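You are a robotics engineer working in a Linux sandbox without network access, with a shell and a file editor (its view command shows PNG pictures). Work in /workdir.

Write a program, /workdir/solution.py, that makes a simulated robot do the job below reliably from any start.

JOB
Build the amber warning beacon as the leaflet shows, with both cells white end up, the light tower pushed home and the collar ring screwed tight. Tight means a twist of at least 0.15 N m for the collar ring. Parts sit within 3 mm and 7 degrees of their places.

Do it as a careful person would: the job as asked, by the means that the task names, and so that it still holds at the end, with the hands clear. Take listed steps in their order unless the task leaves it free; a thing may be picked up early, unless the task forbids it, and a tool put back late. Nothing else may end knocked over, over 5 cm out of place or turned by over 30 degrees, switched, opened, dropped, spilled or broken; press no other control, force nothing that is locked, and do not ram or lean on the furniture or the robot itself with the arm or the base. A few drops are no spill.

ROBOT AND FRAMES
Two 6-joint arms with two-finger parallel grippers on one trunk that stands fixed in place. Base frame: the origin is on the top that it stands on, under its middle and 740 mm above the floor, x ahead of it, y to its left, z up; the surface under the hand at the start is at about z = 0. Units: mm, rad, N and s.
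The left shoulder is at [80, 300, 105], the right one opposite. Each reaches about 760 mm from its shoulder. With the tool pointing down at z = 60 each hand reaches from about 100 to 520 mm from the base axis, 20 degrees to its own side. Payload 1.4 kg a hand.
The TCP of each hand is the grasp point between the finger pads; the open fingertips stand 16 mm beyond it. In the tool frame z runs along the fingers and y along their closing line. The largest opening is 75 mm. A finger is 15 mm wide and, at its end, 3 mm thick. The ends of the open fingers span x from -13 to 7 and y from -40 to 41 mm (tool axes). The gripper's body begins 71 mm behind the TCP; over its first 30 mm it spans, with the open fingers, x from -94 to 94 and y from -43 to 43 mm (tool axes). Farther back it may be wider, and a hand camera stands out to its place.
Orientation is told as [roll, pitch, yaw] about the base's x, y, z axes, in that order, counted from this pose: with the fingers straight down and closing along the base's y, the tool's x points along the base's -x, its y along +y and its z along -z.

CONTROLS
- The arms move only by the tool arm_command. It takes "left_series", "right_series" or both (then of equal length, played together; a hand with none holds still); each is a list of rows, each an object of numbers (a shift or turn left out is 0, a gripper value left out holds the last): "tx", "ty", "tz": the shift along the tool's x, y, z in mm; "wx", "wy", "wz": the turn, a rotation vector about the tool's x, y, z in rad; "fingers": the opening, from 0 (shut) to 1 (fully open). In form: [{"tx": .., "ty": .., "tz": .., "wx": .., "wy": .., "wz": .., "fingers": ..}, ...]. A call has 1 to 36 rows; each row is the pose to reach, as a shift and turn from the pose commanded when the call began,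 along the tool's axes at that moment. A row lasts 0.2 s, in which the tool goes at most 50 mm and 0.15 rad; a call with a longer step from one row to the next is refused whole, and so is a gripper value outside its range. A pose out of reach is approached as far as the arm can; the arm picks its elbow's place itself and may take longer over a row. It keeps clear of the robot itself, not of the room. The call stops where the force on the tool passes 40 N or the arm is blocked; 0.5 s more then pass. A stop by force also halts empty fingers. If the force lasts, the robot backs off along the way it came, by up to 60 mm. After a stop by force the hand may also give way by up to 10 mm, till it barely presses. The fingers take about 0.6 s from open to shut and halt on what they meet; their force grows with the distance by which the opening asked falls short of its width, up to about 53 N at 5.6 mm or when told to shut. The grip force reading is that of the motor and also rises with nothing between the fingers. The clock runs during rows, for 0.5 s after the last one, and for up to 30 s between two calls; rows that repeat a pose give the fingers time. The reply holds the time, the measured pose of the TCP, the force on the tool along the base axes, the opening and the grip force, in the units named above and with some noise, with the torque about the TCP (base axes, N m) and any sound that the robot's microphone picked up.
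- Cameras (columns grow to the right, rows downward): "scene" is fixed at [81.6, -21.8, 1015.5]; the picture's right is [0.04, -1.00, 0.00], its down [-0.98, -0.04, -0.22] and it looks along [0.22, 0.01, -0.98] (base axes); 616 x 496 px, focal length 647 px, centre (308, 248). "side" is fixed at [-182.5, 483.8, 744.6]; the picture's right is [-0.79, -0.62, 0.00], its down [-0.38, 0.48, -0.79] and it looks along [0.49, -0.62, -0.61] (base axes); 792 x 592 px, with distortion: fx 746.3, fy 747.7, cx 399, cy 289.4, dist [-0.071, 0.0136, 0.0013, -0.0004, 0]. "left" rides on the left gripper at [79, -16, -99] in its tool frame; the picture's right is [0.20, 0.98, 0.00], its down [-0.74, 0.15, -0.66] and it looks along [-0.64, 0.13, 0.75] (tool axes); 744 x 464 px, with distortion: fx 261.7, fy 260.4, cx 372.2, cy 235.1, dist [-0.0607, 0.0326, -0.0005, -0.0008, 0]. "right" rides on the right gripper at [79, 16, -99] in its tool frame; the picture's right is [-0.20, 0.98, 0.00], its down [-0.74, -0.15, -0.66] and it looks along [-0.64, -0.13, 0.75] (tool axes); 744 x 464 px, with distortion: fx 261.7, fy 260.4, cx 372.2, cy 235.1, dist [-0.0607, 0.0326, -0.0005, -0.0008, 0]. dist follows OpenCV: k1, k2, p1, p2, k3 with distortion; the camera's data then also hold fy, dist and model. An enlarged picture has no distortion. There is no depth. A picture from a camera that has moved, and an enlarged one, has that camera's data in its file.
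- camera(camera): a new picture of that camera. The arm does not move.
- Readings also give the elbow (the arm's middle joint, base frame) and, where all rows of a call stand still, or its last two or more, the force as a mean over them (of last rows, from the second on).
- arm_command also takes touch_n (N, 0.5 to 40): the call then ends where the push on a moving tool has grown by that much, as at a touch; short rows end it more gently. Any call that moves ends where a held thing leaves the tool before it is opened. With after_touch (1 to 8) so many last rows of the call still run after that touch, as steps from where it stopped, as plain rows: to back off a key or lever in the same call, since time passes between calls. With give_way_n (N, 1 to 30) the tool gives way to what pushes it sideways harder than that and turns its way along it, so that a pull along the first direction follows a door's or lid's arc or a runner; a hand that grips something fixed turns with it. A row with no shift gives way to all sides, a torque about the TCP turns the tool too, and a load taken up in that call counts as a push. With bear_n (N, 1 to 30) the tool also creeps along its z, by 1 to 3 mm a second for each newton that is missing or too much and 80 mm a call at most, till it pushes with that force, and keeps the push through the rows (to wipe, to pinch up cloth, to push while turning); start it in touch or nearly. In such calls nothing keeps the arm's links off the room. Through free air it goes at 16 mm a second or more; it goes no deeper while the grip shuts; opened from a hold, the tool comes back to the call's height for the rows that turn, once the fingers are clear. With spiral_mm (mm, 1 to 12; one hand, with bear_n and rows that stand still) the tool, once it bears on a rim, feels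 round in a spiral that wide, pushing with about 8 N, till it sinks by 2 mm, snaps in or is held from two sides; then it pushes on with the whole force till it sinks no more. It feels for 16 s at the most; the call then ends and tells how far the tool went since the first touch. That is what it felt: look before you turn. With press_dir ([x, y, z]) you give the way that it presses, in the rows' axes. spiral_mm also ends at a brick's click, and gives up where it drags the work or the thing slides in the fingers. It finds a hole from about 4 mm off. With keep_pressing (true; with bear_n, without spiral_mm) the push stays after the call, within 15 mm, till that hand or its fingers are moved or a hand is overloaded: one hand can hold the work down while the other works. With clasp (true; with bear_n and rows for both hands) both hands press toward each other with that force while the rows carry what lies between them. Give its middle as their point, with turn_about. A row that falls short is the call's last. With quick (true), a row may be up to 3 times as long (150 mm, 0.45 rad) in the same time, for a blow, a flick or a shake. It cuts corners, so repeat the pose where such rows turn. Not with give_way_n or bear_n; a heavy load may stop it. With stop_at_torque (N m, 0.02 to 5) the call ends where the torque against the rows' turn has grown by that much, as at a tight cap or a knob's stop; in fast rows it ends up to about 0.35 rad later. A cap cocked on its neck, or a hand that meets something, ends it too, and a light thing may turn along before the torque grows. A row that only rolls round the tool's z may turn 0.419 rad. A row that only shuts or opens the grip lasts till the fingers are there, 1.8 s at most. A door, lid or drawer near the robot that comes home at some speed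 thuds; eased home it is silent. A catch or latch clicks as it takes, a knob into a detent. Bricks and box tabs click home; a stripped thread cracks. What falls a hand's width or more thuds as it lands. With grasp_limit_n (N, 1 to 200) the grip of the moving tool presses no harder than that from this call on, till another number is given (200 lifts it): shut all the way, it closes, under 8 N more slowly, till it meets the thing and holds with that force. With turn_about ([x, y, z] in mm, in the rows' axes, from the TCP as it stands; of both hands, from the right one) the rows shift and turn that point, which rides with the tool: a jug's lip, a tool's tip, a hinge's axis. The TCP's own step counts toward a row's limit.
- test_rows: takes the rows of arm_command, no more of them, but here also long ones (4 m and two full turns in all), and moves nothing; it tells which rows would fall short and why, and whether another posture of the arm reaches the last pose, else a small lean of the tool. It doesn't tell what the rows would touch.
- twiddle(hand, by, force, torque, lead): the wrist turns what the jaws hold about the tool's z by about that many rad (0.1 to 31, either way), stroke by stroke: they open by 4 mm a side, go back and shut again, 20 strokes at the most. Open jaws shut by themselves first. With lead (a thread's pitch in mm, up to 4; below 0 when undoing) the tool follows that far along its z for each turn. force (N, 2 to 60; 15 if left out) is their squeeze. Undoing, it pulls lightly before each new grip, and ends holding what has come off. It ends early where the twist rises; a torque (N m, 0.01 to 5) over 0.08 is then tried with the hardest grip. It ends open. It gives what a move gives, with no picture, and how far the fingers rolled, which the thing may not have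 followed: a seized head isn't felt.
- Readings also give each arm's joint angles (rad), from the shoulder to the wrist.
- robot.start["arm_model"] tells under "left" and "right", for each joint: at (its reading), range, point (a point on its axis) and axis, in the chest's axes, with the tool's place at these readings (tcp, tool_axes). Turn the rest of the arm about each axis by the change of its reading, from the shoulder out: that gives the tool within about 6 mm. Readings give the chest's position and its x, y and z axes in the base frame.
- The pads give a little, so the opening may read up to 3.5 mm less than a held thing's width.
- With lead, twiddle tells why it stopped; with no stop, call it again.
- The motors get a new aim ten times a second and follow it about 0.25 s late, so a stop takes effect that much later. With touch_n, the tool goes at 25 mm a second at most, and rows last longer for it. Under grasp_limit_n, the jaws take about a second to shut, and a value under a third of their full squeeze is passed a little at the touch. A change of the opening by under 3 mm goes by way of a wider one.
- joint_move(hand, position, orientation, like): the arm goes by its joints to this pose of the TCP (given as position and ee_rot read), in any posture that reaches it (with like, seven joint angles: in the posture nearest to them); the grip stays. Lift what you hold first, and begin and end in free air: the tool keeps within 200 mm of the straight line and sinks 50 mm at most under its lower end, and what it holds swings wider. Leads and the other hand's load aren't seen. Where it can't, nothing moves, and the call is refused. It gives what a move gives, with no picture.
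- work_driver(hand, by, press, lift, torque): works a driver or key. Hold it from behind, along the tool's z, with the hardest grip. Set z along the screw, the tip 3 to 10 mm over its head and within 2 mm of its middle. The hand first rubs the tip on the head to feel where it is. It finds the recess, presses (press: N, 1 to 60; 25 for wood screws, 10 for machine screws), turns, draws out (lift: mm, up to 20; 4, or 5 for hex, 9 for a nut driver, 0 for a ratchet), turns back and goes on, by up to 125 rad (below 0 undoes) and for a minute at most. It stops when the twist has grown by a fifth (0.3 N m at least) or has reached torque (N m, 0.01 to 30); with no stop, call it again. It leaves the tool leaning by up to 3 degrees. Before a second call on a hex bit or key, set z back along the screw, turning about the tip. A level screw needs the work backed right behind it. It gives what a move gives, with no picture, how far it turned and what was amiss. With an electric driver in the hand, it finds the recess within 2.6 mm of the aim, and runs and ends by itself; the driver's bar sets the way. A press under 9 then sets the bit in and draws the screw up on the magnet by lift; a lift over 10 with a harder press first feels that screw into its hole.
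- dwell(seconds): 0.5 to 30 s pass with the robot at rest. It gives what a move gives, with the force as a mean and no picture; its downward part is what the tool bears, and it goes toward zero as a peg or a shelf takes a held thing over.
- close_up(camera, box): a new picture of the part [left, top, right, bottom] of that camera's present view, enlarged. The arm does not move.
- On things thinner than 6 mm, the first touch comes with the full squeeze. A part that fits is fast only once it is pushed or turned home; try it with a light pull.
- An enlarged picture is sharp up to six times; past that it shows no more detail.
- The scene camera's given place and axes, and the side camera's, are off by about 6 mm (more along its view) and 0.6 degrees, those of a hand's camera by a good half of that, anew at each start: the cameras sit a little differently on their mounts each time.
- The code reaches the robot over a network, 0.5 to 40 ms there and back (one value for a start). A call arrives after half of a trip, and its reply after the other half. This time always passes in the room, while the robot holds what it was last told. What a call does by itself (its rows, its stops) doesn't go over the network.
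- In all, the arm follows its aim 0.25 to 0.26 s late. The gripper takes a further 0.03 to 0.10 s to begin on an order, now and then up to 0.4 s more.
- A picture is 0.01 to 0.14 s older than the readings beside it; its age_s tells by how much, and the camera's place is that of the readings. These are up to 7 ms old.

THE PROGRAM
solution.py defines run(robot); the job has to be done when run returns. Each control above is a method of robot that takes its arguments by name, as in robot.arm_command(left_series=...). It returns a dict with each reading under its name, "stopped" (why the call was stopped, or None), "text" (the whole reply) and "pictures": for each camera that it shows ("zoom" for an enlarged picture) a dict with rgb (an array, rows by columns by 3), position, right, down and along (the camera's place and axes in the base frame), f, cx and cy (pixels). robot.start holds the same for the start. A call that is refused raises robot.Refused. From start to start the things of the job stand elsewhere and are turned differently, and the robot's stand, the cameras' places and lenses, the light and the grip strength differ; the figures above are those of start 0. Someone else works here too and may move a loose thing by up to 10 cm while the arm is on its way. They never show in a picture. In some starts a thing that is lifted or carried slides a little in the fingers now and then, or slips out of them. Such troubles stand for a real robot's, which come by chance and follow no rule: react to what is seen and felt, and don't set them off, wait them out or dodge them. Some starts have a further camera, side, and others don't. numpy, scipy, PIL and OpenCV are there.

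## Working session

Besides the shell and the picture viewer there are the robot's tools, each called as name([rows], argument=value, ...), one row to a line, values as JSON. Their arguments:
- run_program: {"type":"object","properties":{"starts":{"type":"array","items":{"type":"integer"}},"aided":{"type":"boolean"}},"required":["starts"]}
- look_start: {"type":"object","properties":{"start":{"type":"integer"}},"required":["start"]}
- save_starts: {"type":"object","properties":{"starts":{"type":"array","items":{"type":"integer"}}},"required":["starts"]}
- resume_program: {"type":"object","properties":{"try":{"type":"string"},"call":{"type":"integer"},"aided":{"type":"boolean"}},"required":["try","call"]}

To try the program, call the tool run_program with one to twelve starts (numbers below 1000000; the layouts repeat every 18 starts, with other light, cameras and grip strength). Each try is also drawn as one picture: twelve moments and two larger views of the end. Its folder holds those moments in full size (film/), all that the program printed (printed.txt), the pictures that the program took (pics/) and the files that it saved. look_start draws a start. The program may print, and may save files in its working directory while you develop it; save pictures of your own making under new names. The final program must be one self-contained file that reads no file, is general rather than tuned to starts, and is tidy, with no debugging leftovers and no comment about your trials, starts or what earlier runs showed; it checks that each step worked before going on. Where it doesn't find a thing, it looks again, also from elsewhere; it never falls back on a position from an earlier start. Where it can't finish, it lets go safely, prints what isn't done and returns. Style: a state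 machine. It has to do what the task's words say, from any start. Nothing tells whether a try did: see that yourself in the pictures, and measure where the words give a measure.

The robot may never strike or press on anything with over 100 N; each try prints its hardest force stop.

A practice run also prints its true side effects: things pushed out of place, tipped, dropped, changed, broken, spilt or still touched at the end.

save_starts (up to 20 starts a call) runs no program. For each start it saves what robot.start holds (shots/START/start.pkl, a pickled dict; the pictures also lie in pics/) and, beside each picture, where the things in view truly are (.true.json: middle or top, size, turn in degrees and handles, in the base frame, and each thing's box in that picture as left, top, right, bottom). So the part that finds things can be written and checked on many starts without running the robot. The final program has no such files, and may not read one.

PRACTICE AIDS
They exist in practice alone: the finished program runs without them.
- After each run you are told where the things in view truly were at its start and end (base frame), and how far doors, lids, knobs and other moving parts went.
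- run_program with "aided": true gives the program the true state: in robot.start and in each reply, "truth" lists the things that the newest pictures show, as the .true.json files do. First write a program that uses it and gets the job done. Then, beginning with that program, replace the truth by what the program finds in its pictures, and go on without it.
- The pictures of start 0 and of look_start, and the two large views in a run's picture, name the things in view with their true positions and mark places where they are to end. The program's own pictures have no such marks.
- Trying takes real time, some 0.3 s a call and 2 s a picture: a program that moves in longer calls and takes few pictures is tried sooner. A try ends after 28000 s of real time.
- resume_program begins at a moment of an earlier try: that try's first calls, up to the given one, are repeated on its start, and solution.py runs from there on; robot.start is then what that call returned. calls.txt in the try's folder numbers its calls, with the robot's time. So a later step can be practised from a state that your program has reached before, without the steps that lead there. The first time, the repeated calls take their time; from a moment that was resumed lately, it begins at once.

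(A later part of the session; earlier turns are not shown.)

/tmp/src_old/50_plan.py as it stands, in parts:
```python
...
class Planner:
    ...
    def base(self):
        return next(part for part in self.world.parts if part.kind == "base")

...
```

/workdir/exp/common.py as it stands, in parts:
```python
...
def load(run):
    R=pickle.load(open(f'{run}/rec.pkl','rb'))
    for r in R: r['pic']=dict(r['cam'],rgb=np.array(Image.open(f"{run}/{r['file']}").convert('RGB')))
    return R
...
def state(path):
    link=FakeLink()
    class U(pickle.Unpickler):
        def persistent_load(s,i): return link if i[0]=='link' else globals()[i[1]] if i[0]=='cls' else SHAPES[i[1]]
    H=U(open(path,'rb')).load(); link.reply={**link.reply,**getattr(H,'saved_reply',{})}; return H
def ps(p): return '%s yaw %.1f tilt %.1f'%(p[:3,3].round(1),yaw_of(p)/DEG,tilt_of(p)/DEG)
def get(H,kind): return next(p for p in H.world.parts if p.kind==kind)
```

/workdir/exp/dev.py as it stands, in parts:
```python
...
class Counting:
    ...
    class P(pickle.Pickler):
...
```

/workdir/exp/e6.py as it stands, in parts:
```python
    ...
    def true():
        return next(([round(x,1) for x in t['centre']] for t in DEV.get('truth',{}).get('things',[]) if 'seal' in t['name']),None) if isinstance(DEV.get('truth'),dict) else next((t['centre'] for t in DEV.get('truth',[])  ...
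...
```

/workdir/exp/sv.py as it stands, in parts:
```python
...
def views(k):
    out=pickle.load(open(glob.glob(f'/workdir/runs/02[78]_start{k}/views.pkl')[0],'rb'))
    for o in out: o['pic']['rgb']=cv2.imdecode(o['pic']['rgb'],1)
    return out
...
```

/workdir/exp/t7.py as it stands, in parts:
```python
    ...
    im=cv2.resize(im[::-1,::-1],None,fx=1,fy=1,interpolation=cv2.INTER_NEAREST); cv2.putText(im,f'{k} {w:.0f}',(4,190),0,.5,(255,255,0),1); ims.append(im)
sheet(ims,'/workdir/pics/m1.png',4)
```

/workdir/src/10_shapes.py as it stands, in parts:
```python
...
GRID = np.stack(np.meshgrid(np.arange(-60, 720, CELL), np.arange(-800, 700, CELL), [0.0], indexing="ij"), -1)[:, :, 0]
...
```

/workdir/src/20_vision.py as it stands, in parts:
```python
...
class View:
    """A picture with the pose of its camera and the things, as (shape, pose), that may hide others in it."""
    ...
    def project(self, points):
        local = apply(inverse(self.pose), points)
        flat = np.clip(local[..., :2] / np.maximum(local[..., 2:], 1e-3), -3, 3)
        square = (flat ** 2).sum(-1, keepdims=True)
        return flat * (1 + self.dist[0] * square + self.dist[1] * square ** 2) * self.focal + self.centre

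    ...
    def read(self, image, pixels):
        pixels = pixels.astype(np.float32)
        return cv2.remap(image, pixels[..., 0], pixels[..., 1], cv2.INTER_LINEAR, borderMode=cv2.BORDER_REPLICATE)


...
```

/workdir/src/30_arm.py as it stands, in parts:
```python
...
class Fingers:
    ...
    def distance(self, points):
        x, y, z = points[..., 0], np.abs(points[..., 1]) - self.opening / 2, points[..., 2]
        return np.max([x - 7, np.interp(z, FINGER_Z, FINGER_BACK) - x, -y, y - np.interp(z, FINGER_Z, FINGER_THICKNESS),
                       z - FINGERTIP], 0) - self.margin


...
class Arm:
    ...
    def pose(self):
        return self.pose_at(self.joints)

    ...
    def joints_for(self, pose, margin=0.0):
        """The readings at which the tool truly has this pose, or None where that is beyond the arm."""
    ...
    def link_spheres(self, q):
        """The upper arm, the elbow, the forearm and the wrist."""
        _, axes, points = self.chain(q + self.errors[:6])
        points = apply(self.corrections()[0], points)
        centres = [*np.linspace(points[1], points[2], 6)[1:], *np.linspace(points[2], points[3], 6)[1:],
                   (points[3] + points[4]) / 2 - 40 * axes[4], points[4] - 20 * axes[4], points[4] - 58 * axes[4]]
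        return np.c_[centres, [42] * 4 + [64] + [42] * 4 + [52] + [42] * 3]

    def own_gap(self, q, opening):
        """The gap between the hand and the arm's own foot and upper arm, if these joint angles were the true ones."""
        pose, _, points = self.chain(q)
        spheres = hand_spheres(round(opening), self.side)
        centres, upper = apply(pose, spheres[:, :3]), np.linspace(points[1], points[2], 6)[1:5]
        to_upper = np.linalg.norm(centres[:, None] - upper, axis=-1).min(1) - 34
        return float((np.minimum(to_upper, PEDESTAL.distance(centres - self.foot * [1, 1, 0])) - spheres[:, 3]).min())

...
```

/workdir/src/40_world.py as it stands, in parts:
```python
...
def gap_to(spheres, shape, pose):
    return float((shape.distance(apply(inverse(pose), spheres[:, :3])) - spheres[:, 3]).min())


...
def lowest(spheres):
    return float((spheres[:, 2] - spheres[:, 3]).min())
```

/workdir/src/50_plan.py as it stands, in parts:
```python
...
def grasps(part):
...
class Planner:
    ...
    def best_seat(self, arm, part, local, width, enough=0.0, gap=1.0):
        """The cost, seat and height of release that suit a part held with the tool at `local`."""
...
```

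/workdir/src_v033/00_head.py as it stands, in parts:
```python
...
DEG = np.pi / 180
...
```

```bash
cd /workdir && cat > exp/a10.py <<'E'
exec(open('/workdir/exp/common.py').read())
J=state('runs/035_start128/state_205.pkl'); P=J.planner; W=J.world; arm=W.arms[0]; t=get(J,'tower')
print(ps(t.pose), ps(J.base.pose))
for o in W.obstacles: print([ (type(s).__name__, vars(s)) for s in o.shape.solids], ps(o.pose), o.margin)
for p in W.parts: print(p.kind, ps(p.pose), p.margin)
for g in grasps(t):
    tool=t.pose@g.local; q=arm.joints_for(tool,3*DEG)
    if q is None: print(g.family,'unreach'); continue
    hand, links = W.hand(arm,q,g.opening), arm.link_spheres(q); body=np.vstack([hand,links])
    gaps={'own':arm.own_gap(q,g.opening)-12,'low':lowest(links)-15,'hlow':lowest(hand)}
    for i,th in enumerate(W.fixtures+W.obstacles+W.parts):
        if th is not t: gaps[getattr(th,'kind',i)]=gap_to(hand if th in W.fixtures[1:] else body,th.shape,th.pose)-th.margin
    print(g.family,q.round(2),sorted(((round(v,1),str(k)) for k,v in gaps.items()))[:4], 'seat', P.best_seat(arm,t,g.local,g.width)[0])
E
python exp/a10.py 2>&1 | cut -c1-330; sed -n 93,116p runs/035_start128/log.txt | cut -c1-200
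```

```text
[ 377.8 -446.     6.6] yaw 46.3 tilt 90.0 [ 304.3 -333.5    0. ] yaw 21.8 tilt 0.1
[('Relief', {'gaps': array([[ 514.31,  513.26,  512.25, ...,  637.26,  638.92,  640.61],
       [ 510.45,  509.4 ,  508.38, ...,  633.62,  635.3 ,  636.99],
       [ 506.6 ,  505.54,  504.51, ...,  629.98,  631.67,  633.38],
       ...,
       [-168.  , -168.  , -168.  , ...,  -84.  ,  -84.  ,  -84.  ],
       [-172.  , -172.  , -172.  , ...,  -88.  ,  -88.  ,  -88.  ],
       [-176.  , -176.  , -176.  , ...,  -92.  ,  -92.  ,  -92.  ]], shape=(195, 375)), 'height': 270, 'lean': 0.3839724354387525})] [0. 0. 0.] yaw 0.0 tilt 0.0 8
[('Box', {'low': array([ -900., -2000.,     0.]), 'high': array([1500., -708., 1500.])})] [0. 0. 0.] yaw 0.0 tilt 0.0 15
[('Relief', {'gaps': array([[664.83, 661.66, 658.5 , ..., 464.07, 464.16, 464.28],
       [662.41, 659.22, 656.05, ..., 460.07, 460.16, 460.28],
       [660.  , 656.8 , 653.62, ..., 456.07, 456.16, 456.28],
       ...,
       [607.82, 604.37, 600.93, ..., 118.79, 121.66, 124.45],
       [609.85, 606.42, 602.99, ..., 121.66, 124.45, 127.31],
       [611.91, 608.49, 605.07, ..., 124.58, 127.31, 130.11]], shape=(195, 375)), 'height': 50, 'lean': 0.0})] [0. 0. 0.] yaw 0.0 tilt 0.0 4
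base [ 304.3 -333.5    0. ] yaw 21.8 tilt 0.1 0.0
cell [ 312.9 -330.1   38. ] yaw 141.8 tilt 0.1 0.0
cell [ 295.8 -336.9   38. ] yaw -173.2 tilt 0.1 0.0
board [ 304.3 -333.5   66. ] yaw 21.8 tilt 0.1 0.0
tower [ 377.8 -446.     6.6] yaw 46.3 tilt 90.0 0.0
seal [ 292.6 -227.9   25. ] yaw 3.3 tilt 0.0 0.0
lens [ 263.4 -420.5   -0. ] yaw 10.3 tilt 0.0 0.0
collar [ 189.2 -316.7   -0. ] yaw -0.8 tilt 0.0 0.0
holder [   -0.    -0. -1000.] yaw 0.0 tilt 0.0 12.0
(0, -35) unreach
(0, -30) unreach
(0, -24) unreach
(0, -12) unreach
(0, 0) unreach
(0, 12) unreach
(0, 24) unreach
(0, 30) unreach
(0, 35) unreach
(1, -35) [-0.34  0.07  2.26  0.25  0.28  0.36] [(-22.2, 'cell'), (-16.0, 'base'), (-12.8, 'board'), (1.8, 'hlow')] seat inf
(1, -30) [-0.36  0.13  2.16  0.37  0.24  0.36] [(-19.2, 'board'), (-15.3, 'cell'), (-12.6, 'base'), (1.8, 'hlow')] seat inf
(1, -24) [-0.38  0.2   2.04  0.52  0.19  0.35] [(-12.5, 'base'), (-10.1, 'board'), (-3.1, 'cell'), (1.8, 'hlow')] seat inf
(1, -12) [-0.42  0.37  1.8   0.79  0.11  0.34] [(1.8, 'hlow'), (2.1, '3'), (7.9, 'board'), (11.5, 'base')] seat inf
(1, 0) [-0.45  0.56  1.53  1.06  0.04  0.32] [(-22.6, '3'), (1.8, 'hlow'), (29.1, 'board'), (30.8, 'base')] seat inf
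(1, 12) [-0.48  0.78  1.22  1.35 -0.02  0.29] [(-46.6, '3'), (1.8, 'hlow'), (48.5, 'base'), (53.8, 'board')] seat inf
(1, 24) unreach
(1, 30) unreach
(1, 35) unreach
[91 151s] STATE 91 fetch
[91 151s] == FETCH cell
[91 151s] DIRECT cell
[91 151s] direct => (np.float64(0.29), ('right', 0, 3, False)) cpu 0.6
[91 151s] PICK right cell 
[92 156s]    arm r 14  F [0.3, 0.5, 0.5] T [0.0, 0.01, -0.01] w 31.3 0.1  
[93 156s] look cell q 0.00 n 0 moved [-4.8 -0.8  0. ] [-0.  0.  0.] sd [1.6 1.7 2. ] -> [ 138.4 -492.     0. ] yaw -8.1 tilt 0.0
[94 156s] look cell q 0.00 n 0 moved [12.66 -9.49  0.  ] [0. 0. 0.] sd [5.3 5.3 2.2] -> [ 155.8 -500.7    0. ] yaw -8.1 tilt 0.0
[94 156s] !! SETBACK fetch the cell is not where it was expected | must_see:1742 < pick:1781 < g:2361 < carry_out:2183
[94 156s] == RECOVER cell
[94 156s] == MEASURE cell
[94 156s] INSPECT cell
[95 157s]    arm r 2  F [-0.9, 1.0, -0.8] T [-0.01, -0.01, 0.0] w 74.5 0.1  
[96 157s] look cell q 0.00 n 0 moved [14.58 -7.1  -0.01] [ 0. -0. -0.] sd [12.9 12.8  2. ] -> [ 157.7 -498.3   -0. ] yaw -8.1 tilt 0.0
[96 157s] look cell q 0.00 n 0 moved [ 35. -15.   0.] [ 0.  0. 84.] sd [12.9 12.8  2. ] -> [ 180.  -493.     7.5] yaw 75.9 tilt 90.0
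[97 161s]    arm r 13  F [0.3, -0.6, -0.2] T [0.04, -0.03, -0.02] w 74.5 0.0  
[98 161s] look cell q 0.00 n 0 moved [-20.   32.5   0. ] [0. 0. 0.] sd [13.1 13.1  2.1] -> [ 123.2 -458.7    0. ] yaw -8.1 tilt 0.0
[98 161s] look cell q 0.05 n 4 moved [-40.95   5.05   0.52] [ -0.    0.  -90.5] sd [13.1 13.1  2.1] -> [ 104.1 -472.9    8. ] yaw -98.6 tilt 90.0
[99 169s]    arm r 32  F [0.1, -0.2, -0.3] T [-0.01, 0.02, 0.01] w 74.5 0.0  
[100 169s] look cell q 0.00 n 0 moved [-17.63   2.66  -0.02] [ 0. -0. -0.] sd [14.3 13.9  2.6] -> [ 125.5 -488.5   -0. ] yaw -98.6 tilt 0.0
[100 169s] look cell q 0.00 n 0 moved [-4.9  22.23  0.02] [-0.   0.  27.8] sd [14.3 13.9  2.6] -> [ 151.4 -470.9    7.5] yaw -70.8 tilt 90.0
[100 169s] !! SETBACK measure the cell is not where it was expected | inspect:1765 < g:2361 < measure:2148 < g:2411
[100 169s] == RECOVER cell
[100 169s] STATE 100 fetch
```

```bash
cd /workdir && cat src/45_survey.py; ls runs/035_start128/pics | head -8
```

```text
# ---------------------------------------------------------------- finding things on the table

TILE_SCALE, TILE_BORDER, PATCH = 1.8, 45.0, 48.0
SURE, LIKELY = 0.33, 0.14
LOOKOUTS = ((50, 260), (0, 170), (95, 190), (-35, 190))
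# Large things are sought first, so that less of the table is left to search for the small ones.
SEARCH_ORDER = {"seal": 25, "base": 30, "collar": 29, "lens": 25, "board": 18, "cell": 9, "tower": 11}
POLE = np.array([(-0.12 * z, 0, z, 50 if z < 120 else 30) for z in range(0, 500, 25)])
WORK_AREA = (GRID[..., 0] > 0) & (GRID[..., 0] < 580) & (GRID[..., 1] < 400)


def surfaces(view):
    """Marks the pixels that show the green mat, and those that show something pale. The brightest things in a
    fixed camera's view are white, which tells its colour cast."""
    logs = np.log(cv2.GaussianBlur(view.rgb, (0, 0), 0.7) + 4)
    darkest = logs.min(-1)
    logs -= np.median(logs[darkest >= np.percentile(darkest, 96)], 0)
    green, blue, light = logs @ [-0.75, 1, -0.25], logs @ [0, -1, 1], logs.mean(-1)
    likely = (green >= np.percentile(green, 88)) & (light >= np.percentile(light, 15))
    green, light = green / np.median(green[likely]), light - np.median(light[likely])
    mat = (green > 0.5) & (light > -0.8) & (blue < 0.15)
    return mat, ~mat & (light > -0.5) & (green > -0.3) & (np.ptp(logs, axis=-1) < 0.25)


def shadow_of(view, spheres):
    """Marks the pixels that these spheres cover."""
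    image = np.zeros(view.size[::-1], np.uint8)
    for centre, radius in zip(spheres[:, :3], spheres[:, 3]):
        if apply(inverse(view.pose), centre)[2] > 2 * radius:
            cv2.circle(image, view.project(centre).astype(int).tolist(), int(radius * view.scale(centre)) + 1, 1, -1)
    return image > 0


def on_grid(view, mask):
    """A mask of pixels as it falls on the table's grid."""
    pixels = view.project(GRID)
    return (view.read(mask.astype(np.float32), pixels) > 0.5) & view.holds(pixels, 1)


def block(*sides):
    return np.ones([int(side / CELL) | 1 for side in sides], bool)


def covered_by(view, part, spare):
    """Marks the cells that a part covers in a view, with `spare` mm around them."""
    image = np.zeros(view.size[::-1], np.uint8)
    points = np.vstack([part.points, part.points * [1, 1, 0]])
    cv2.fillConvexPoly(image, cv2.convexHull(view.project(points).astype(np.int32)), 1)
    return ndimage.binary_dilation(on_grid(view, image), block(2 * spare, 2 * spare))


def patches(marked):
    """The middles of the squares of the work area in which cells are marked."""
    marked = ndimage.binary_fill_holes(ndimage.binary_opening(marked, np.ones((2, 2)))) & WORK_AREA
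    squares = np.unique(np.floor(GRID[marked] / PATCH), axis=0)
    return (squares + [0.5, 0.5, 0]) * PATCH


def tiles(view, places):
    """Boxes in a view whose enlarged pictures show all of these places, each with the places that it serves."""
    pixels, scales = view.project(places + 15 * UP), np.array([view.scale(place) for place in places])
    waiting = view.holds(pixels) & (scales > TILE_SCALE / 6)
    while waiting.any():
        scale = np.median(scales[waiting])
        size, border = view.size * np.clip(scale / TILE_SCALE, 1 / 5.9, 1), TILE_BORDER * scale
        corners = np.array(list(itertools.product(*pixels[waiting].T))) - border
        offsets = pixels - corners[:, None]
        served = ((offsets > border - 1) & (offsets < np.maximum(size - border, border + 1))).all(-1) & waiting
        served = served[served.sum(1).argmax()]
        corner = np.clip((pixels[served].min(0) + pixels[served].max(0) - size) / 2, 0, view.size - size)
        yield [*corner, *(corner + size)], places[served]
        waiting &= ~served


def posed(shape, posture, place, yaw):
    """The pose of a thing that rests in a posture with its middle over a place."""
    return upright(place, yaw) @ shifted(posture, -middle_of(shape, posture))


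def detect(view, shape, posture, places, radius, step=30 * DEG):
    """The best fits of a thing in one posture within `radius` of these places, as (merit, pose)."""
    period = 2 * np.pi if tilt_of(posture) > 1 else shape.period
    yaws, spread, found = np.arange(0, max(period, step / 2), step), ROUGH * [0.3, 0.3, 3, 1, 1, 0.2], []
    for place in places:
        tries = [peak for yaw in yaws for peak in search(view, shape, posed(shape, posture, place, yaw), radius, 2.0)]
        found += sorted(tries, key=first, reverse=True)[:3]
    for score, pose in sorted(found, key=first, reverse=True)[:10]:
        if score > 0.25:
            result = fit(view, shape, fit(view, shape, pose, spread, 2.5).pose, spread, 1.2)
            yield result.quality * search(view, shape, result.pose, 0, 1.1)[0][0], levelled(pose, result.pose)


def levelled(resting, seen):
    """A resting pose, shifted and turned on the level to where a thing was seen."""
    return nudged(resting, twist_to(resting, seen) * [1, 1, 0, 0, 0, 1])


class Chart:
    """What the fixed cameras have shown of each cell of the table: bare mat, something pale, or anything else."""

    def __init__(self, arms):
        self.arms = arms
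        self.bare, self.pale, self.seen, self.explained = np.zeros((4, *GRID.shape[:2]), bool)

    def enter(self, view):
        """Enters a camera's whole view; gives the cells that the robot does not hide in it, and the bare ones."""
        feet = [[*arm.foot[:2], z, 50] for arm in self.arms for z in (30, 70, 110)]
        robot = np.vstack([POLE, feet, *(arm.outline(arm.joints) + [0, 0, 0, 16] for arm in self.arms)])
        clear = on_grid(view, ~shadow_of(view, robot))
        for arm in self.arms:
            clear &= FOOT_PLATE.distance(GRID - arm.foot * [1, 1, 0]) > 16
        bare, pale = (on_grid(view, mask) & clear for mask in surfaces(view))
        self.bare, self.pale, self.seen = self.bare | bare, self.pale | pale, self.seen | clear
        return clear, bare

    def beyond(self):
        """Marks the cells behind the line along which the mat ends in pale paper or wall."""
        x, y = GRID[:, 0, 0], GRID[0, :, 1]
        bare = ndimage.binary_opening(self.bare, block(8, 8))

        def share(mask, start, length):
            return np.mean([np.roll(mask, -k, 0) for k in range(int(start / CELL), int((start + length) / CELL))], 0)

        ends = (share(bare, -12, 12) > 0.6) & (share(bare, 0, 90) == 0) & (share(self.pale, 0, 20) > 0.3)
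        ends &= ((x > 300) & (x < x[-1] - 90))[:, None]
        known = ends.any(0) | bare[x > x[-1] - 110].any(0)
        known &= ndimage.uniform_filter1d(known.astype(float), 15) > 0.4
        if not known.any():
            return GRID[..., 0] > np.max(x[bare.any(1)], initial=400)
        limits = np.where(ends.any(0), x[ends.argmax(0)], x[-1] - 90)[known]
        limits = ndimage.median_filter(limits, 41, mode="nearest")
        sides = np.clip(np.searchsorted(y[known], y) + [[-1], [0]], 0, len(limits) - 1)
        return GRID[..., 0] >= ndimage.minimum_filter1d(limits[sides].min(0), 7)

    def wall(self):
        """How far to the right the mat is seen to reach."""
        bare = ndimage.binary_opening(self.bare & (GRID[..., 0] < 480), block(20, 20))
        return np.percentile(GRID[0, bare.argmax(1)[bare.any(1)], 1], 25) if bare.any() else -440.0

    def clutter(self):
        """Marks the cells that are covered by something other than the things of the job."""
        return ndimage.binary_opening(self.seen & ~self.bare & ~self.explained & self.table(), block(12, 12))

    def table(self):
        return ~self.beyond() & (GRID[..., 1] > self.wall() + 20) & (GRID[..., 0] > 0)


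class Survey:
    """Finds things anywhere on the table, and charts what else is there."""

    def __init__(self, link, world):
        self.link, self.world, self.chart = link, world, Chart(world.arms)
        self.cameras = [camera for camera in ("scene", "side") if camera in link.reply["pictures"]]
        self.refuted, self.finds, self.views = [], [], []

    def locate(self):
        """Looks for the lost things with the arm in one posture after another, until all are found. The first
        round uses the camera overhead, the second one the others."""
        arm, self.finds, self.views = self.world.arms[0], [], []
        open_cells = WORK_AREA.copy()
        for number, lookout in enumerate([None, *LOOKOUTS, *LOOKOUTS]):
            if lookout and not self.go(arm, arm.lookout(*lookout)):
                continue
            late = number > len(LOOKOUTS)
            for camera in self.cameras:
                wide = View(self.link.camera(camera))
                clear, bare = self.chart.enter(wide)
                self.views.append(wide)
                if camera == "scene":
                    open_cells &= ~bare
                if (camera == "scene") != late:
                    self.scan(camera, wide, clear & ~bare, thorough=late)
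            if late:
                self.scan(arm.side, View(self.link.camera(arm.side), arm.camera), open_cells, thorough=True)
            self.fence()
            if number and not self.lost():
                return
        self.assign(LIKELY)
        self.fence()

    def lost(self):
        return [part for part in self.world.parts if part.lost and part is not self.world.holder]

    def known(self):
        return [part for part in self.world.parts if not part.lost and not carried_by(part, self.lost())]

    def go(self, arm, q):
        load = arm.held and (arm.held.shape, arm.held.local)
        if self.world.room(arm, q, arm.opening, load) < 10:
            return False
        self.world.travel(arm, q)
        return True

    def scan(self, camera, wide, marked, thorough):
        """Searches the marked cells in enlarged pictures of one camera."""
        marked = marked & self.chart.table()

        def unexplained():
            known = [part for part in self.known() if not thorough and part is not self.world.holder]
            return patches(marked & ~np.any([covered_by(wide, part, 6) for part in known] or [False], 0))

        if not self.lost():
            return
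        zooms = [(View(self.link.close_up(camera, box), wide.pose), places) for box, places in tiles(wide, unexplained())]
        for kind in SEARCH_ORDER:
            for posture in POSTURES[kind][:None if thorough else 2]:
                if any(part.kind == kind for part in self.lost()):
                    left, shape = unexplained().tolist(), self.world.figure(self.world.part(kind))
                    for view, places in zooms:
                        places = [place for place in places if place.tolist() in left]
                        self.finds += [(merit, kind, pose, view)
                                       for merit, pose in detect(view, shape, posture, places, 0.72 * PATCH)]
                    self.assign(SURE)

    def assign(self, least):
        """Takes the best finds for the lost things, unless something else is known to be there."""
        for merit, kind, pose, view in sorted(self.finds, key=first, reverse=True):
            part, place = next((part for part in self.lost() if part.kind == kind), None), middle_of(SHAPES[kind], pose)
            taken = [(other.middle, max(SEARCH_ORDER[kind], SEARCH_ORDER[other.kind]) + 14 * (other.kind == kind))
                     for other in self.world.parts if other.mark and not other.lost and other is not self.world.holder]
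            taken += [(spot, 20) for refuted_kind, spot in self.refuted if refuted_kind == kind]
            if part and merit >= least and all(norm(place - spot) > gap for spot, gap in taken):
                part.rest(pose, ROUGH)
                if kind == "seal" and self.world.holder.lost:
                    self.find_holder(view, place)

    def find_holder(self, view, place):
        holder = self.world.holder
        merit, pose = max(detect(view, holder.shape, frame(), [place], 6, 4 * DEG), key=first, default=(0, None))
        if merit > LIKELY:
            holder.rest(pose, ROUGH * [1, 1, 1, 1, 1, 0.04])

    def fence(self):
        """Tells the world what to keep away from: the leaflets, the wall, and other things on the table."""
        for view, part in itertools.product(self.views, self.known()):
            self.chart.explained |= covered_by(view, part, 14)
        self.world.obstacles = [Obstacle([Relief(self.chart.beyond(), 270, 22 * DEG)], margin=8),
                                Obstacle([Box((-900, -2000, 0), (1500, self.chart.wall(), 1500))], margin=15),
                                Obstacle([Relief(self.chart.clutter(), 75 if self.lost() else 50)], margin=4)]
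000_left.json
000_left.png
000_right.json
000_right.png
000_scene.json
000_scene.png
000_side.json
000_side.png
```

```bash
cd /workdir && cat > exp/a11.py <<'E'
exec(open('/workdir/exp/common.py').read())
run=sys.argv[1]
J=state(sys.argv[2]); W=J.world
pic=json.load(open(f'{run}/pics/000_scene.json')); pic['rgb']=np.array(Image.open(f'{run}/pics/000_scene.png').convert('RGB'))
v=View(pic); im=cv2.resize(pic['rgb'],None,fx=2,fy=2,interpolation=cv2.INTER_CUBIC)
for o,c in zip(W.obstacles,[(255,0,0),(0,0,255),(255,0,255)]):
    d=o.shape.distance(GRID+[0,0,1]); m=(d>-3)&(d<2)
    for p in v.project(GRID[m]): cv2.circle(im,tuple((p*2).astype(int).tolist()),1,c,-1)
for p in W.parts:
    u=v.project(p.middle); cv2.putText(im,p.kind,tuple((u*2).astype(int).tolist()),0,.5,(255,255,0),1)
Image.fromarray(im).save('pics/m1.png')
E
python exp/a11.py runs/035_start128 runs/035_start128/state_205.pkl
```

```text
(no output)
```

View /workdir/pics/m1.png

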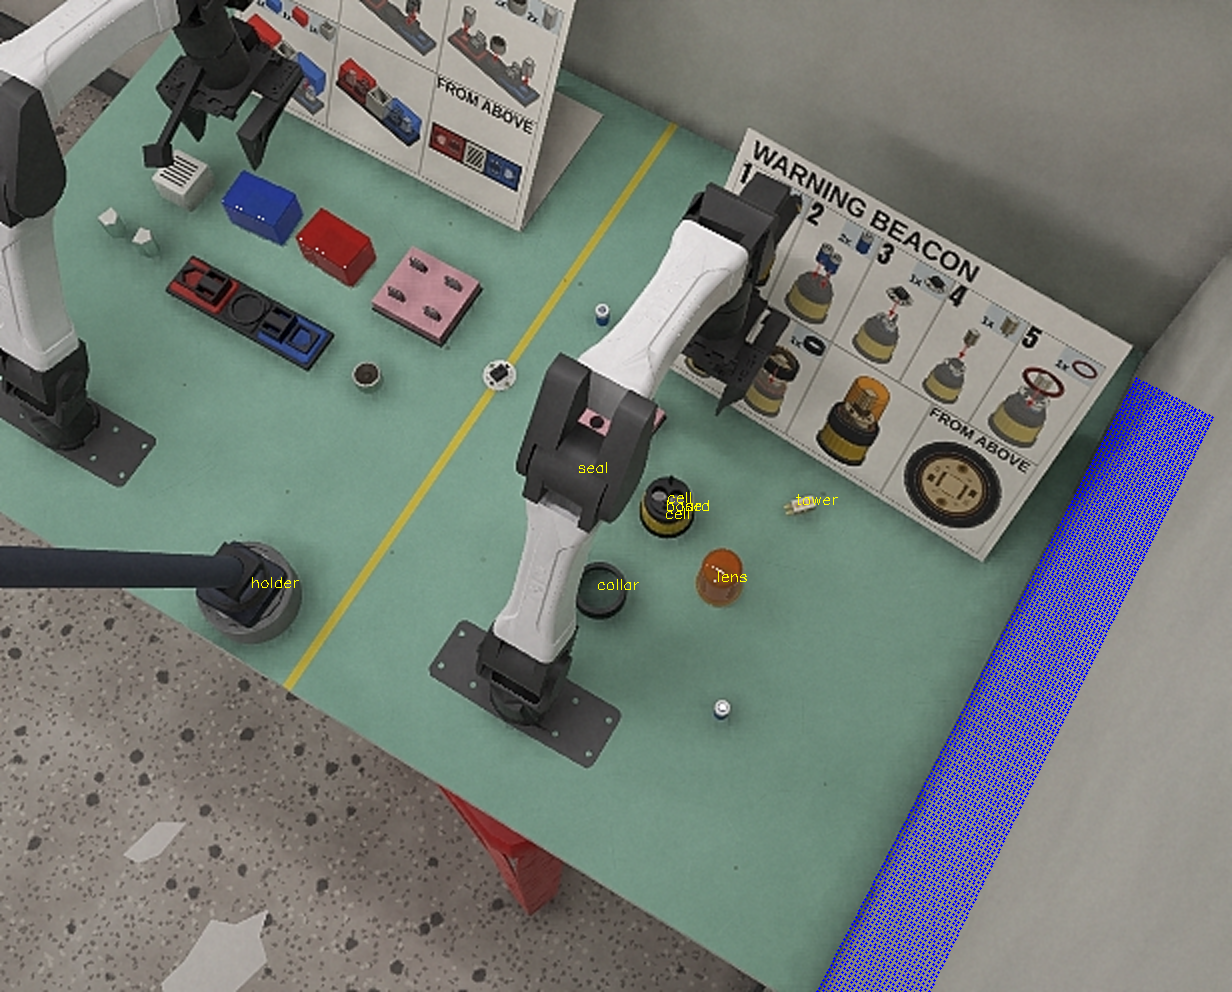

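```bash
cd /workdir && for s in 129 130 131; do echo == $s; grep -n "heard" runs/035_start$s/log.txt | cut -c1-200; done; echo; sed -n "268,312p" runs/035_start130/log.txt | grep -E "off|arm r|SETB" | cut -c1-160; echo 116; n=$(grep -n "PRESS_HOME" runs/033_start116/log.txt | head -1 | cut -d: -f1); sed -n "$((n-12)),$((n+22))p" runs/033_start116/log.txt | cut -c1-200; grep -n "class Relief" -A22 src/10_shapes.py
```

```text
== 129
725:[370 503s]    arm r 2  F [-0.5, 0.0, -0.6] T [0.01, -0.02, -0.01] w 17.1 0.0  heard: thud
== 130
== 131

[205 270s]    arm r 34  F [-0.1, -1.0, 1.2] T [-0.02, 0.02, -0.01] w 12.2 29.0  
[206 270s]   off tower away -1.59 side -0.98 h 23.23 [-0.9 -0.3 -0.3]
[207 272s]    arm r 1  F [-0.3, -0.9, -0.2] T [0.0, 0.04, 0.0] w 12.2 29.3  
[208 272s]   off tower away 0.06 side -0.59 h 19.93 [-0.5 -0.1 -0.3]
[209 274s]    arm r 2  F [0.0, -0.5, 1.3] T [0.02, 0.05, 0.01] w 12.2 29.2  
[210 274s]   off tower away 0.61 side 0.41 h 12.00 [ 0.1 -0.   0.9]
[211 276s]    arm r 1  F [-0.5, 0.3, 0.6] T [0.01, 0.0, 0.05] w 12.2 29.1  
[212 276s]   off tower away 0.66 side 0.44 h 9.02 [0.1 0.1 0.3]
[213 279s]    arm r 1  F [-0.5, 0.2, -1.4] T [0.02, 0.02, -0.01] w 12.2 28.7  
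[214 279s]   off tower away 0.81 side 0.84 h 9.04 [0.3 0.3 0.3]
[215 282s]    arm r 1  F [0.6, 1.5, -1.0] T [-0.03, -0.03, 0.01] w 12.2 29.3  
[216 282s]   off tower away 1.16 side 0.70 h 10.54 [0.3 0.  0.3]
[217 284s]    arm r 1  F [0.1, -0.1, -0.5] T [0.02, 0.0, 0.02] w 12.2 29.1  
[218 284s]   off tower away -0.66 side -0.36 h 11.83 [ 0.2  0.  -0.8]
[219 286s]    arm r 1  F [-1.2, 0.7, -0.4] T [0.0, -0.02, -0.01] w 12.2 28.7  
116
[306 502s] look base q 0.83 n 20 moved [-0.33 -0.07 -0.09] [-0.2  0.1 -0. ] sd [1.5 1.5 1.5] -> [ 255.7 -262.5   -0.1] yaw 35.5 tilt 0.3
[306 502s] look board q 1.00 n 21 moved [ 0.11 -0.43 -0.16] [-0.2  0.1  0.1] sd [1. 1. 2.] -> [ 255.9 -262.6   65.7] yaw 35.6 tilt 0.6
[306 502s] look tower q 0.79 n 50 moved [-0.03 -0.06 -0.02] [0.1 0.5 0.2] sd [1.5 2.1 2.5] -> [ 255.5 -263.1   88.2] yaw 36.0 tilt 0.5
[307 504s]    arm r 1  F [1.1, -1.2, 0.6] T [0.0, -0.01, -0.01] w 12.2 30.9  
[308 504s] look base q 0.88 n 21 moved [-0.42  0.02 -0.08] [-0.1  0.1 -0. ] sd [1.5 1.4 1.5] -> [ 255.6 -262.4   -0.1] yaw 35.5 tilt 0.3
[308 504s] look board q 1.00 n 21 moved [ 0.07 -0.44 -0.12] [-0.3  0.   0.1] sd [1. 1. 2.] -> [ 255.8 -262.5   65.8] yaw 35.6 tilt 0.5
[308 504s] look tower q 0.81 n 51 moved [ 0.   -0.1  -0.02] [-0.2  0.3  0.3] sd [1.5 2.1 2.5] -> [ 255.5 -263.1   88. ] yaw 36.1 tilt 0.6
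[309 506s]    arm r 1  F [-0.3, -2.2, 0.6] T [-0.05, 0.01, -0.02] w 12.2 31.2  
[310 506s] look base q 0.92 n 24 moved [-0.39 -0.06 -0.07] [-0.2  0.1 -0.1] sd [1.5 1.4 1.5] -> [ 255.6 -262.5   -0.1] yaw 35.5 tilt 0.3
[310 506s] look board q 1.00 n 21 moved [ 0.05 -0.42 -0.1 ] [-0.3 -0.   0. ] sd [1. 1. 2.] -> [ 255.8 -262.6   65.8] yaw 35.5 tilt 0.6
[310 506s] look tower q 0.83 n 52 moved [ 0.01 -0.22 -0.19] [-0.2  0.5  0.3] sd [1.5 2.1 2.5] -> [ 255.6 -263.1   88. ] yaw 36.0 tilt 0.4
[311 509s]    arm r 4  F [0.6, -1.5, 1.4] T [-0.01, 0.02, -0.04] w 12.2 31.3  the right forearm leant on something, up to 9 N
[311 509s] PRESS_HOME right tower
[312 510s]    arm r 3  F [-0.1, -1.1, 1.9] T [-0.07, 0.04, 0.01] w 12.2 31.2  the right forearm leant on something, up to 12 N
[313 511s]    arm r 3  F [-0.4, 0.3, 3.6] T [-0.15, 0.06, 0.07] w 12.2 31.7  the right forearm leant on something, up to 11 N
[314 512s]    arm r 3  F [-0.3, -0.4, 4.2] T [-0.19, 0.08, -0.01] w 12.2 31.4  the right forearm leant on something, up to 13 N
[315 514s]    arm r 3  F [0.1, 1.4, 5.3] T [-0.25, 0.09, 0.03] w 12.2 31.1  the right forearm leant on something, up to 16 N
[316 515s]    arm r 3  F [1.2, 1.9, 7.8] T [-0.21, 0.04, 0.01] w 12.2 31.2  the right forearm leant on something, up to 16 N
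[317 516s]    arm r 3  F [1.6, -0.2, 7.8] T [-0.36, 0.09, 0.07] w 12.2 31.6  the right forearm leant on something, up to 21 N
[318 517s]    arm r 3  F [1.4, 0.9, 7.9] T [-0.4, 0.12, 0.09] w 12.2 30.6  the right forearm leant on something, up to 24 N
[319 518s]    arm r 3  F [1.5, 1.1, 10.5] T [-0.48, 0.11, 0.07] w 12.2 31.6  the right forearm leant on something, up to 25 N
[320 520s]    arm r 5  F [0.2, -0.9, 0.1] T [-0.03, 0.03, 0.02] w 12.2 31.4  the right forearm leant on something, up to 25 N
[320 520s] press_home => False cpu 0.1
[320 520s] !! SETBACK fit the tower did not snap in | fit:2111 < g:2301
[320 520s] == RECOVER tower
[321 521s]    arm r 2  F [-0.2, 1.0, -1.6] T [0.0, -0.01, -0.01] w 12.2 30.9  the right forearm leant on something, up to 5 N
[321 521s] STATE 321 fit
[321 521s] == FIT tower
[321 521s] INSERT right tower  3
[322 522s]    arm r 2  F [-0.5, 0.2, -1.1] T [0.03, -0.01, 0.0] w 12.2 31.3  
[322 522s] ALIGN right tower  20 1.5
[323 522s] look base q 0.90 n 18 moved [-0.42 -1.68 -0.05] [-0.3  0.   0.1] sd [2.2 2.2 1.5] -> [ 255.6 -264.1   -0.1] yaw 35.6 tilt 0.3
[323 522s] look board q 0.28 n 9 moved [ 0.02 -0.21  0.14] [ 0.  -0.1 -0.2] sd [1. 1. 2.] -> [ 255.6 -264.    66.1] yaw 35.4 tilt 0.3
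[323 522s] look board q 0.95 n 38 moved [ 8.27 -3.35  1.52] [ -4.3 -14.3  -3. ] sd [4. 4. 4.] -> [ 263.9 -267.3   67.6] yaw 32.4 tilt 15.0
[323 522s] look tower q 0.70 n 43 moved [-0.11  0.31  0.34] [-1.  -0.3  0.4] sd [1.5 2.1 2.5] -> [ 255.5 -260.8   97.6] yaw 35.9 tilt 1.4
117:class Relief:
118-    """What stands on the marked cells of the table's grid: up to `height`, leaning away from the free cells."""
119-
120-    def __init__(self, marked, height, lean=0.0):
121-        self.gaps = CELL * (ndimage.distance_transform_edt(~marked) - ndimage.distance_transform_edt(marked))
122-        self.height, self.lean = height, lean
123-
124-    def distance(self, points):
125-        gaps, z = self.gaps[cells_at(points)], points[..., 2]
126-        return np.maximum(gaps * np.cos(self.lean) + z * np.sin(self.lean), z - self.height)
127-
128-
129-def cells_at(points):
130-    index = np.rint((points[..., :2] - GRID[0, 0, :2]) / CELL).astype(int)
131-    return tuple(np.moveaxis(np.clip(index, 0, np.array(GRID.shape[:2]) - 1), -1, 0))
132-
133-
134-class Moved:
135-    """An edge or a solid of one thing, at the pose that this has on another."""
136-
137-    def __init__(self, item, pose):
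138-        self.item, self.pose, self.cue = item, pose, getattr(item, "cue", None)
139-
```

```bash
cd /workdir && for s in 128 129 130 131; do echo == $s; grep -E "off (cell|board)|ALIGN|ENTER" runs/035_start$s/log.txt | awk '/ALIGN|ENTER/{printf "\n%s %s %s: ",$3,$5,$6} /off/{printf "(%s %s %s) ",$6,$8,$10}' | head -24 | cut -c1-330; done
```

```text
== 128

ALIGN cell 26: (-0.93 0.45 28.54) (-0.68 0.74 27.55) 
ENTER cell : 
ALIGN cell 18: (0.32 -0.12 19.41) (0.37 -0.41 9.69) 
ALIGN cell 26: (0.77 0.62 28.22) (0.83 0.60 26.96) 
ENTER cell : 
ALIGN cell 18: (0.59 0.96 19.27) (0.08 0.26 18.22) (-0.83 -0.10 17.67) 
ALIGN cell 18: (-1.12 0.06 17.77) (-2.50 -0.60 10.30) 
ALIGN board 20: (0.06 -1.04 22.32) (0.03 -0.85 20.61) 
ENTER board : 
ALIGN board 11: (-0.04 -0.43 11.95) (0.01 -0.60 10.28) (-0.01 -0.56 10.33) (0.45 0.12 10.89) (0.50 0.47 5.39) 
== 129

ALIGN cell 26: (-1.33 1.70 27.98) (-0.96 -0.32 26.13) 
ENTER cell : 
ALIGN cell 18: (0.07 -1.05 19.66) (0.36 -0.98 17.49) (0.31 -0.98 17.46) (0.20 -0.28 17.84) (1.40 0.20 16.27) 
ALIGN cell 18: (0.53 -0.15 17.79) (0.45 -0.06 17.83) (-0.06 -0.02 17.73) (-1.34 0.55 18.81) (-0.86 0.78 15.49) 
ALIGN cell 18: (-1.09 0.27 18.12) (0.03 0.54 18.77) (0.06 0.50 18.76) (-0.11 0.06 17.59) (0.37 -0.16 17.74) (2.82 0.94 16.31) 
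ALIGN cell 18: (3.17 0.95 18.89) (1.62 0.84 18.45) (-2.80 0.01 17.64) (-3.35 -0.02 17.96) (-3.36 0.02 18.00) (-2.98 0.02 17.64) (-2.76 0.07 17.77) (-1.88 -0.10 12.46) 
ALIGN cell 26: (1.13 0.41 28.25) (0.86 -0.30 28.21) (-0.66 0.55 25.25) 
ENTER cell : 
ALIGN cell 18: (0.34 0.24 17.89) (-0.10 -0.20 10.72) 
ALIGN board 20: (-1.06 2.24 21.86) (1.13 1.24 21.09) (-0.23 0.25 19.08) 
ENTER board : 
ALIGN board 11: (-1.02 -0.98 10.59) (-0.47 -0.94 10.35) (0.39 -0.39 11.14) (0.42 -0.38 11.12) (0.86 -0.08 5.57) 
ALIGN tower 20: 
ENTER tower : 
ALIGN tower 11: 
ALIGN tower 20: 
ENTER tower : 
ALIGN tower 11: 
ALIGN tower 11: 
ALIGN board 20: (-0.43 2.61 21.35) (0.35 0.26 19.25) 
ENTER board : 
ALIGN board 11: (0.30 -0.15 11.02) (-0.14 -0.50 3.82) 
ALIGN tower 20: 
== 130

ALIGN cell 26: (1.74 1.72 29.66) (0.52 -0.24 26.96) 
ENTER cell : 
ALIGN cell 18: (-0.09 -0.04 18.95) (-1.15 -0.36 9.99) 
ALIGN cell 26: (1.05 2.41 29.24) (0.23 1.38 26.48) 
ENTER cell : 
ALIGN cell 18: (0.66 -0.02 19.84) (0.09 -0.15 17.33) (-0.59 -0.33 10.29) 
ALIGN board 20: (-1.34 -1.64 23.26) (0.02 -0.23 21.28) 
ENTER board : 
ALIGN board 11: (-0.14 -0.13 11.49) (0.16 0.33 3.55) 
ALIGN tower 20: 
ENTER tower : 
ALIGN tower 11: 
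ALIGN tower 11: 
ALIGN tower 20: 
ENTER tower : 
ALIGN tower 11: 
ALIGN tower 11: 
ALIGN tower 11: 
ALIGN tower 11: 
ALIGN tower 11: 
ALIGN tower 20: 
ENTER tower : 
ALIGN tower 11: 
== 131

ALIGN cell 26: (-1.88 3.28 27.84) (-0.23 0.65 26.65) 
ENTER cell : 
ALIGN cell 18: (-0.30 -0.78 19.34) (0.82 -1.06 18.04) (0.82 -0.98 18.29) (0.63 -1.15 17.72) (0.44 0.48 17.72) (-1.07 0.42 10.75) 
ALIGN cell 26: (2.08 2.43 26.94) (-0.98 -0.70 26.49) 
ENTER cell : 
ALIGN cell 18: (0.06 -1.55 20.54) (0.78 -0.65 19.11) (0.02 0.28 17.02) (-0.05 0.01 10.39) 
ALIGN board 20: (-3.64 0.54 19.79) (-1.56 0.03 20.55) 
ENTER board : 
ALIGN board 11: (1.92 -0.50 13.09) (-0.07 0.06 10.04) (0.53 -0.07 3.77) 
ALIGN tower 20: 
ENTER tower : 
ALIGN tower 11: 
ALIGN tower 11: 
ALIGN tower 20: 
```

```bash
cd /workdir && cp -r src src_v035 && cat exp/sub.py && ls exp | tr '\n' ' ' && cat exp/s1.py | head -40 && python - <<'E'
import pickle,json,glob
v=pickle.load(open('/workdir/runs/027_start2/views.pkl','rb')); print(type(v),len(v)); 
for x in v[:3]: print({k:(type(a).__name__ if not isinstance(a,(str,int,float)) else a) for k,a in x.items()})
print(glob.glob('/workdir/shots/2/*')+glob.glob('/workdir/shots/2/pics/*'))
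t=json.load(open(glob.glob('/workdir/shots/2/pics/*scene*.true.json')[0])); print(json.dumps(t)[:1500])
E
```

```text
def sub(f,a,b,n=1):
    f='/workdir/'+f; s=open(f).read(); assert s.count(a)>=1,(f,a); assert n==0 or s.count(a)==1,('many',f,a); open(f,'w').write(s.replace(a,b))
__pycache__ a10.py a11.py a7.py a8.py a9.py a_fric.py ba.pkl ba.py common.py dev.py e1.py e2.py e3.py e4.py e5.py e6.py e7.py e_fric.py ecommon.py errs.py errs2.py fingers.py lib0.py measure.py p1.py p2.py params.json resid.py s1.py shapes_p.py sub.py sv.py t1.py t2.py t3.py t4.py t5.py t6.py t7.py t8.py t9.py t_fingers.py def run(robot):
    link=Link(Counting(robot)); H=Hands(link); arm=H.arms[0]; out=[]
    def keep(tag,pic): out.append(dict(tag=tag,pic={k:(cv2.imencode('.png',v)[1] if k=='rgb' else v) for k,v in pic.items()},reply={k:v for k,v in link.reply.items() if k not in('pictures','truth')}))
    def tiles(cam,wide):
        v=View(wide); c=np.array([280,-150,0.]); zoom=np.clip(1.8/v.scale(c),1,5.9); size=v.size/zoom; step=size-70*v.scale(c)
        px=v.project(GRID[(GRID[...,0]>50)&(GRID[...,0]<500)&(GRID[...,1]<200)&(GRID[...,1]>-520)]); px=px[v.holds(px)]
        lo,hi=px.min(0),px.max(0); n=np.ceil((hi-lo-size)/step).astype(int)+1
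        for a in np.linspace(lo[0],hi[0]-size[0],n[0]):
            for b in np.linspace(lo[1],hi[1]-size[1],n[1]):
                if ((px>[a,b]+size*.15)&(px<[a,b]+size*.85)).all(1).any(): keep(cam+'_tile',link.close_up(cam,[a,b,a+size[0],b+size[1]]))
    for cam in ('scene','side','right'):
        if cam in robot.start['pictures']: keep(cam,robot.start['pictures'][cam])
    tiles('scene',robot.start['pictures']['scene'])
    for k,(sw,r) in enumerate(((50,260),(0,170))):
        T=upright(arm.foot*[1,1,0],sw*DEG)@frame([r,0,150],TOOL_DOWN); q=arm.joints_for(T)
        if k==0: arm.sweep([arm.joints_for(frame([340,-300,150],TOOL_DOWN)),q])
        else: arm.sweep([q])
        if k==0:
            w=link.camera('scene'); keep('scene',w); tiles('scene',w)
            if 'side' in robot.start['pictures']: keep('side',link.camera('side'))
        keep('right',link.camera('right'))
        for a in (60,312): keep('right_tile',link.close_up('right',[a,0,a+372,232]))
    pickle.dump(out,open('views.pkl','wb'))
<class 'list'> 23
{'tag': 'scene', 'pic': 'dict', 'reply': 'dict'}
{'tag': 'side', 'pic': 'dict', 'reply': 'dict'}
{'tag': 'right', 'pic': 'dict', 'reply': 'dict'}
['/workdir/shots/2/start.pkl', '/workdir/shots/2/pics', '/workdir/shots/2/pics/000_scene.png', '/workdir/shots/2/pics/000_left.json', '/workdir/shots/2/pics/000_left.png', '/workdir/shots/2/pics/000_side.true.json', '/workdir/shots/2/pics/000_scene.json', '/workdir/shots/2/pics/000_scene.true.json', '/workdir/shots/2/pics/000_right.true.json', '/workdir/shots/2/pics/000_right.png', '/workdir/shots/2/pics/000_left.true.json', '/workdir/shots/2/pics/000_side.json', '/workdir/shots/2/pics/000_right.json', '/workdir/shots/2/pics/000_side.png']
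{"time_s": 0.0, "things": [{"name": "beacon base", "centre": [307.0, -328.0, 37.0], "size": [59.0, 59.0, 74.0], "yaw": -73.0, "tilt": 0, "foot_top_z": [0.0, 74.0], "box": [210, 257, 245, 297]}, {"name": "blue cell", "centre": [472.0, -148.0, 14.0], "size": [15.0, 15.0, 27.0], "yaw": 168.0, "tilt": 0, "foot_top_z": [0.0, 27.0], "box": [100, 358, 113, 373]}, {"name": "blue cell", "centre": [145.0, -485.0, 14.0], "size": [15.0, 15.0, 27.0], "yaw": -76.0, "tilt": 0, "foot_top_z": [0.0, 27.0], "box": [326, 206, 334, 217]}, {"name": "round flasher board", "centre": [353.0, -83.0, 6.0], "size": [36.0, 36.0, 12.0], "yaw": -21.0, "tilt": 0, "foot_top_z": [0.0, 12.0], "box": [159, 404, 183, 428]}, {"name": "seal ring", "centre": [296.0, -224.0, 27.0], "size": [50.0, 50.0, 4.0], "yaw": 85.0, "tilt": 0, "foot_top_z": [25.0, 29.0], "box": [206, 318, 236, 347]}, {"name": "amber lens", "centre": [265.0, -416.0, 31.0], "size": [50.0, 50.0, 62.0], "yaw": 176.0, "tilt": 0, "foot_top_z": [0.0, 62.0], "box": [245, 217, 273, 254]}, {"name": "light tower", "centre": [384.0, -449.0, 7.0], "size": [13.0, 13.0, 32.0], "yaw": 46.0, "tilt": 90, "foot_top_z": [0.0, 13.0], "box": [190, 208, 205, 224]}, {"name": "collar ring", "centre": [192.0, -312.0, 10.0], "size": [59.0, 59.0, 20.0], "yaw": -55.0, "tilt": 0, "foot_top_z": [0.0, 20.0], "box": [274, 279, 308, 314]}, {"name": "parts holder", "centre": [334.0, -228.0, 15.0], "size": [76.0, 148.0, 29.0], "yaw": -95.0, "tilt": 0, "foot_top_z": [0.0, 29.0], "
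```

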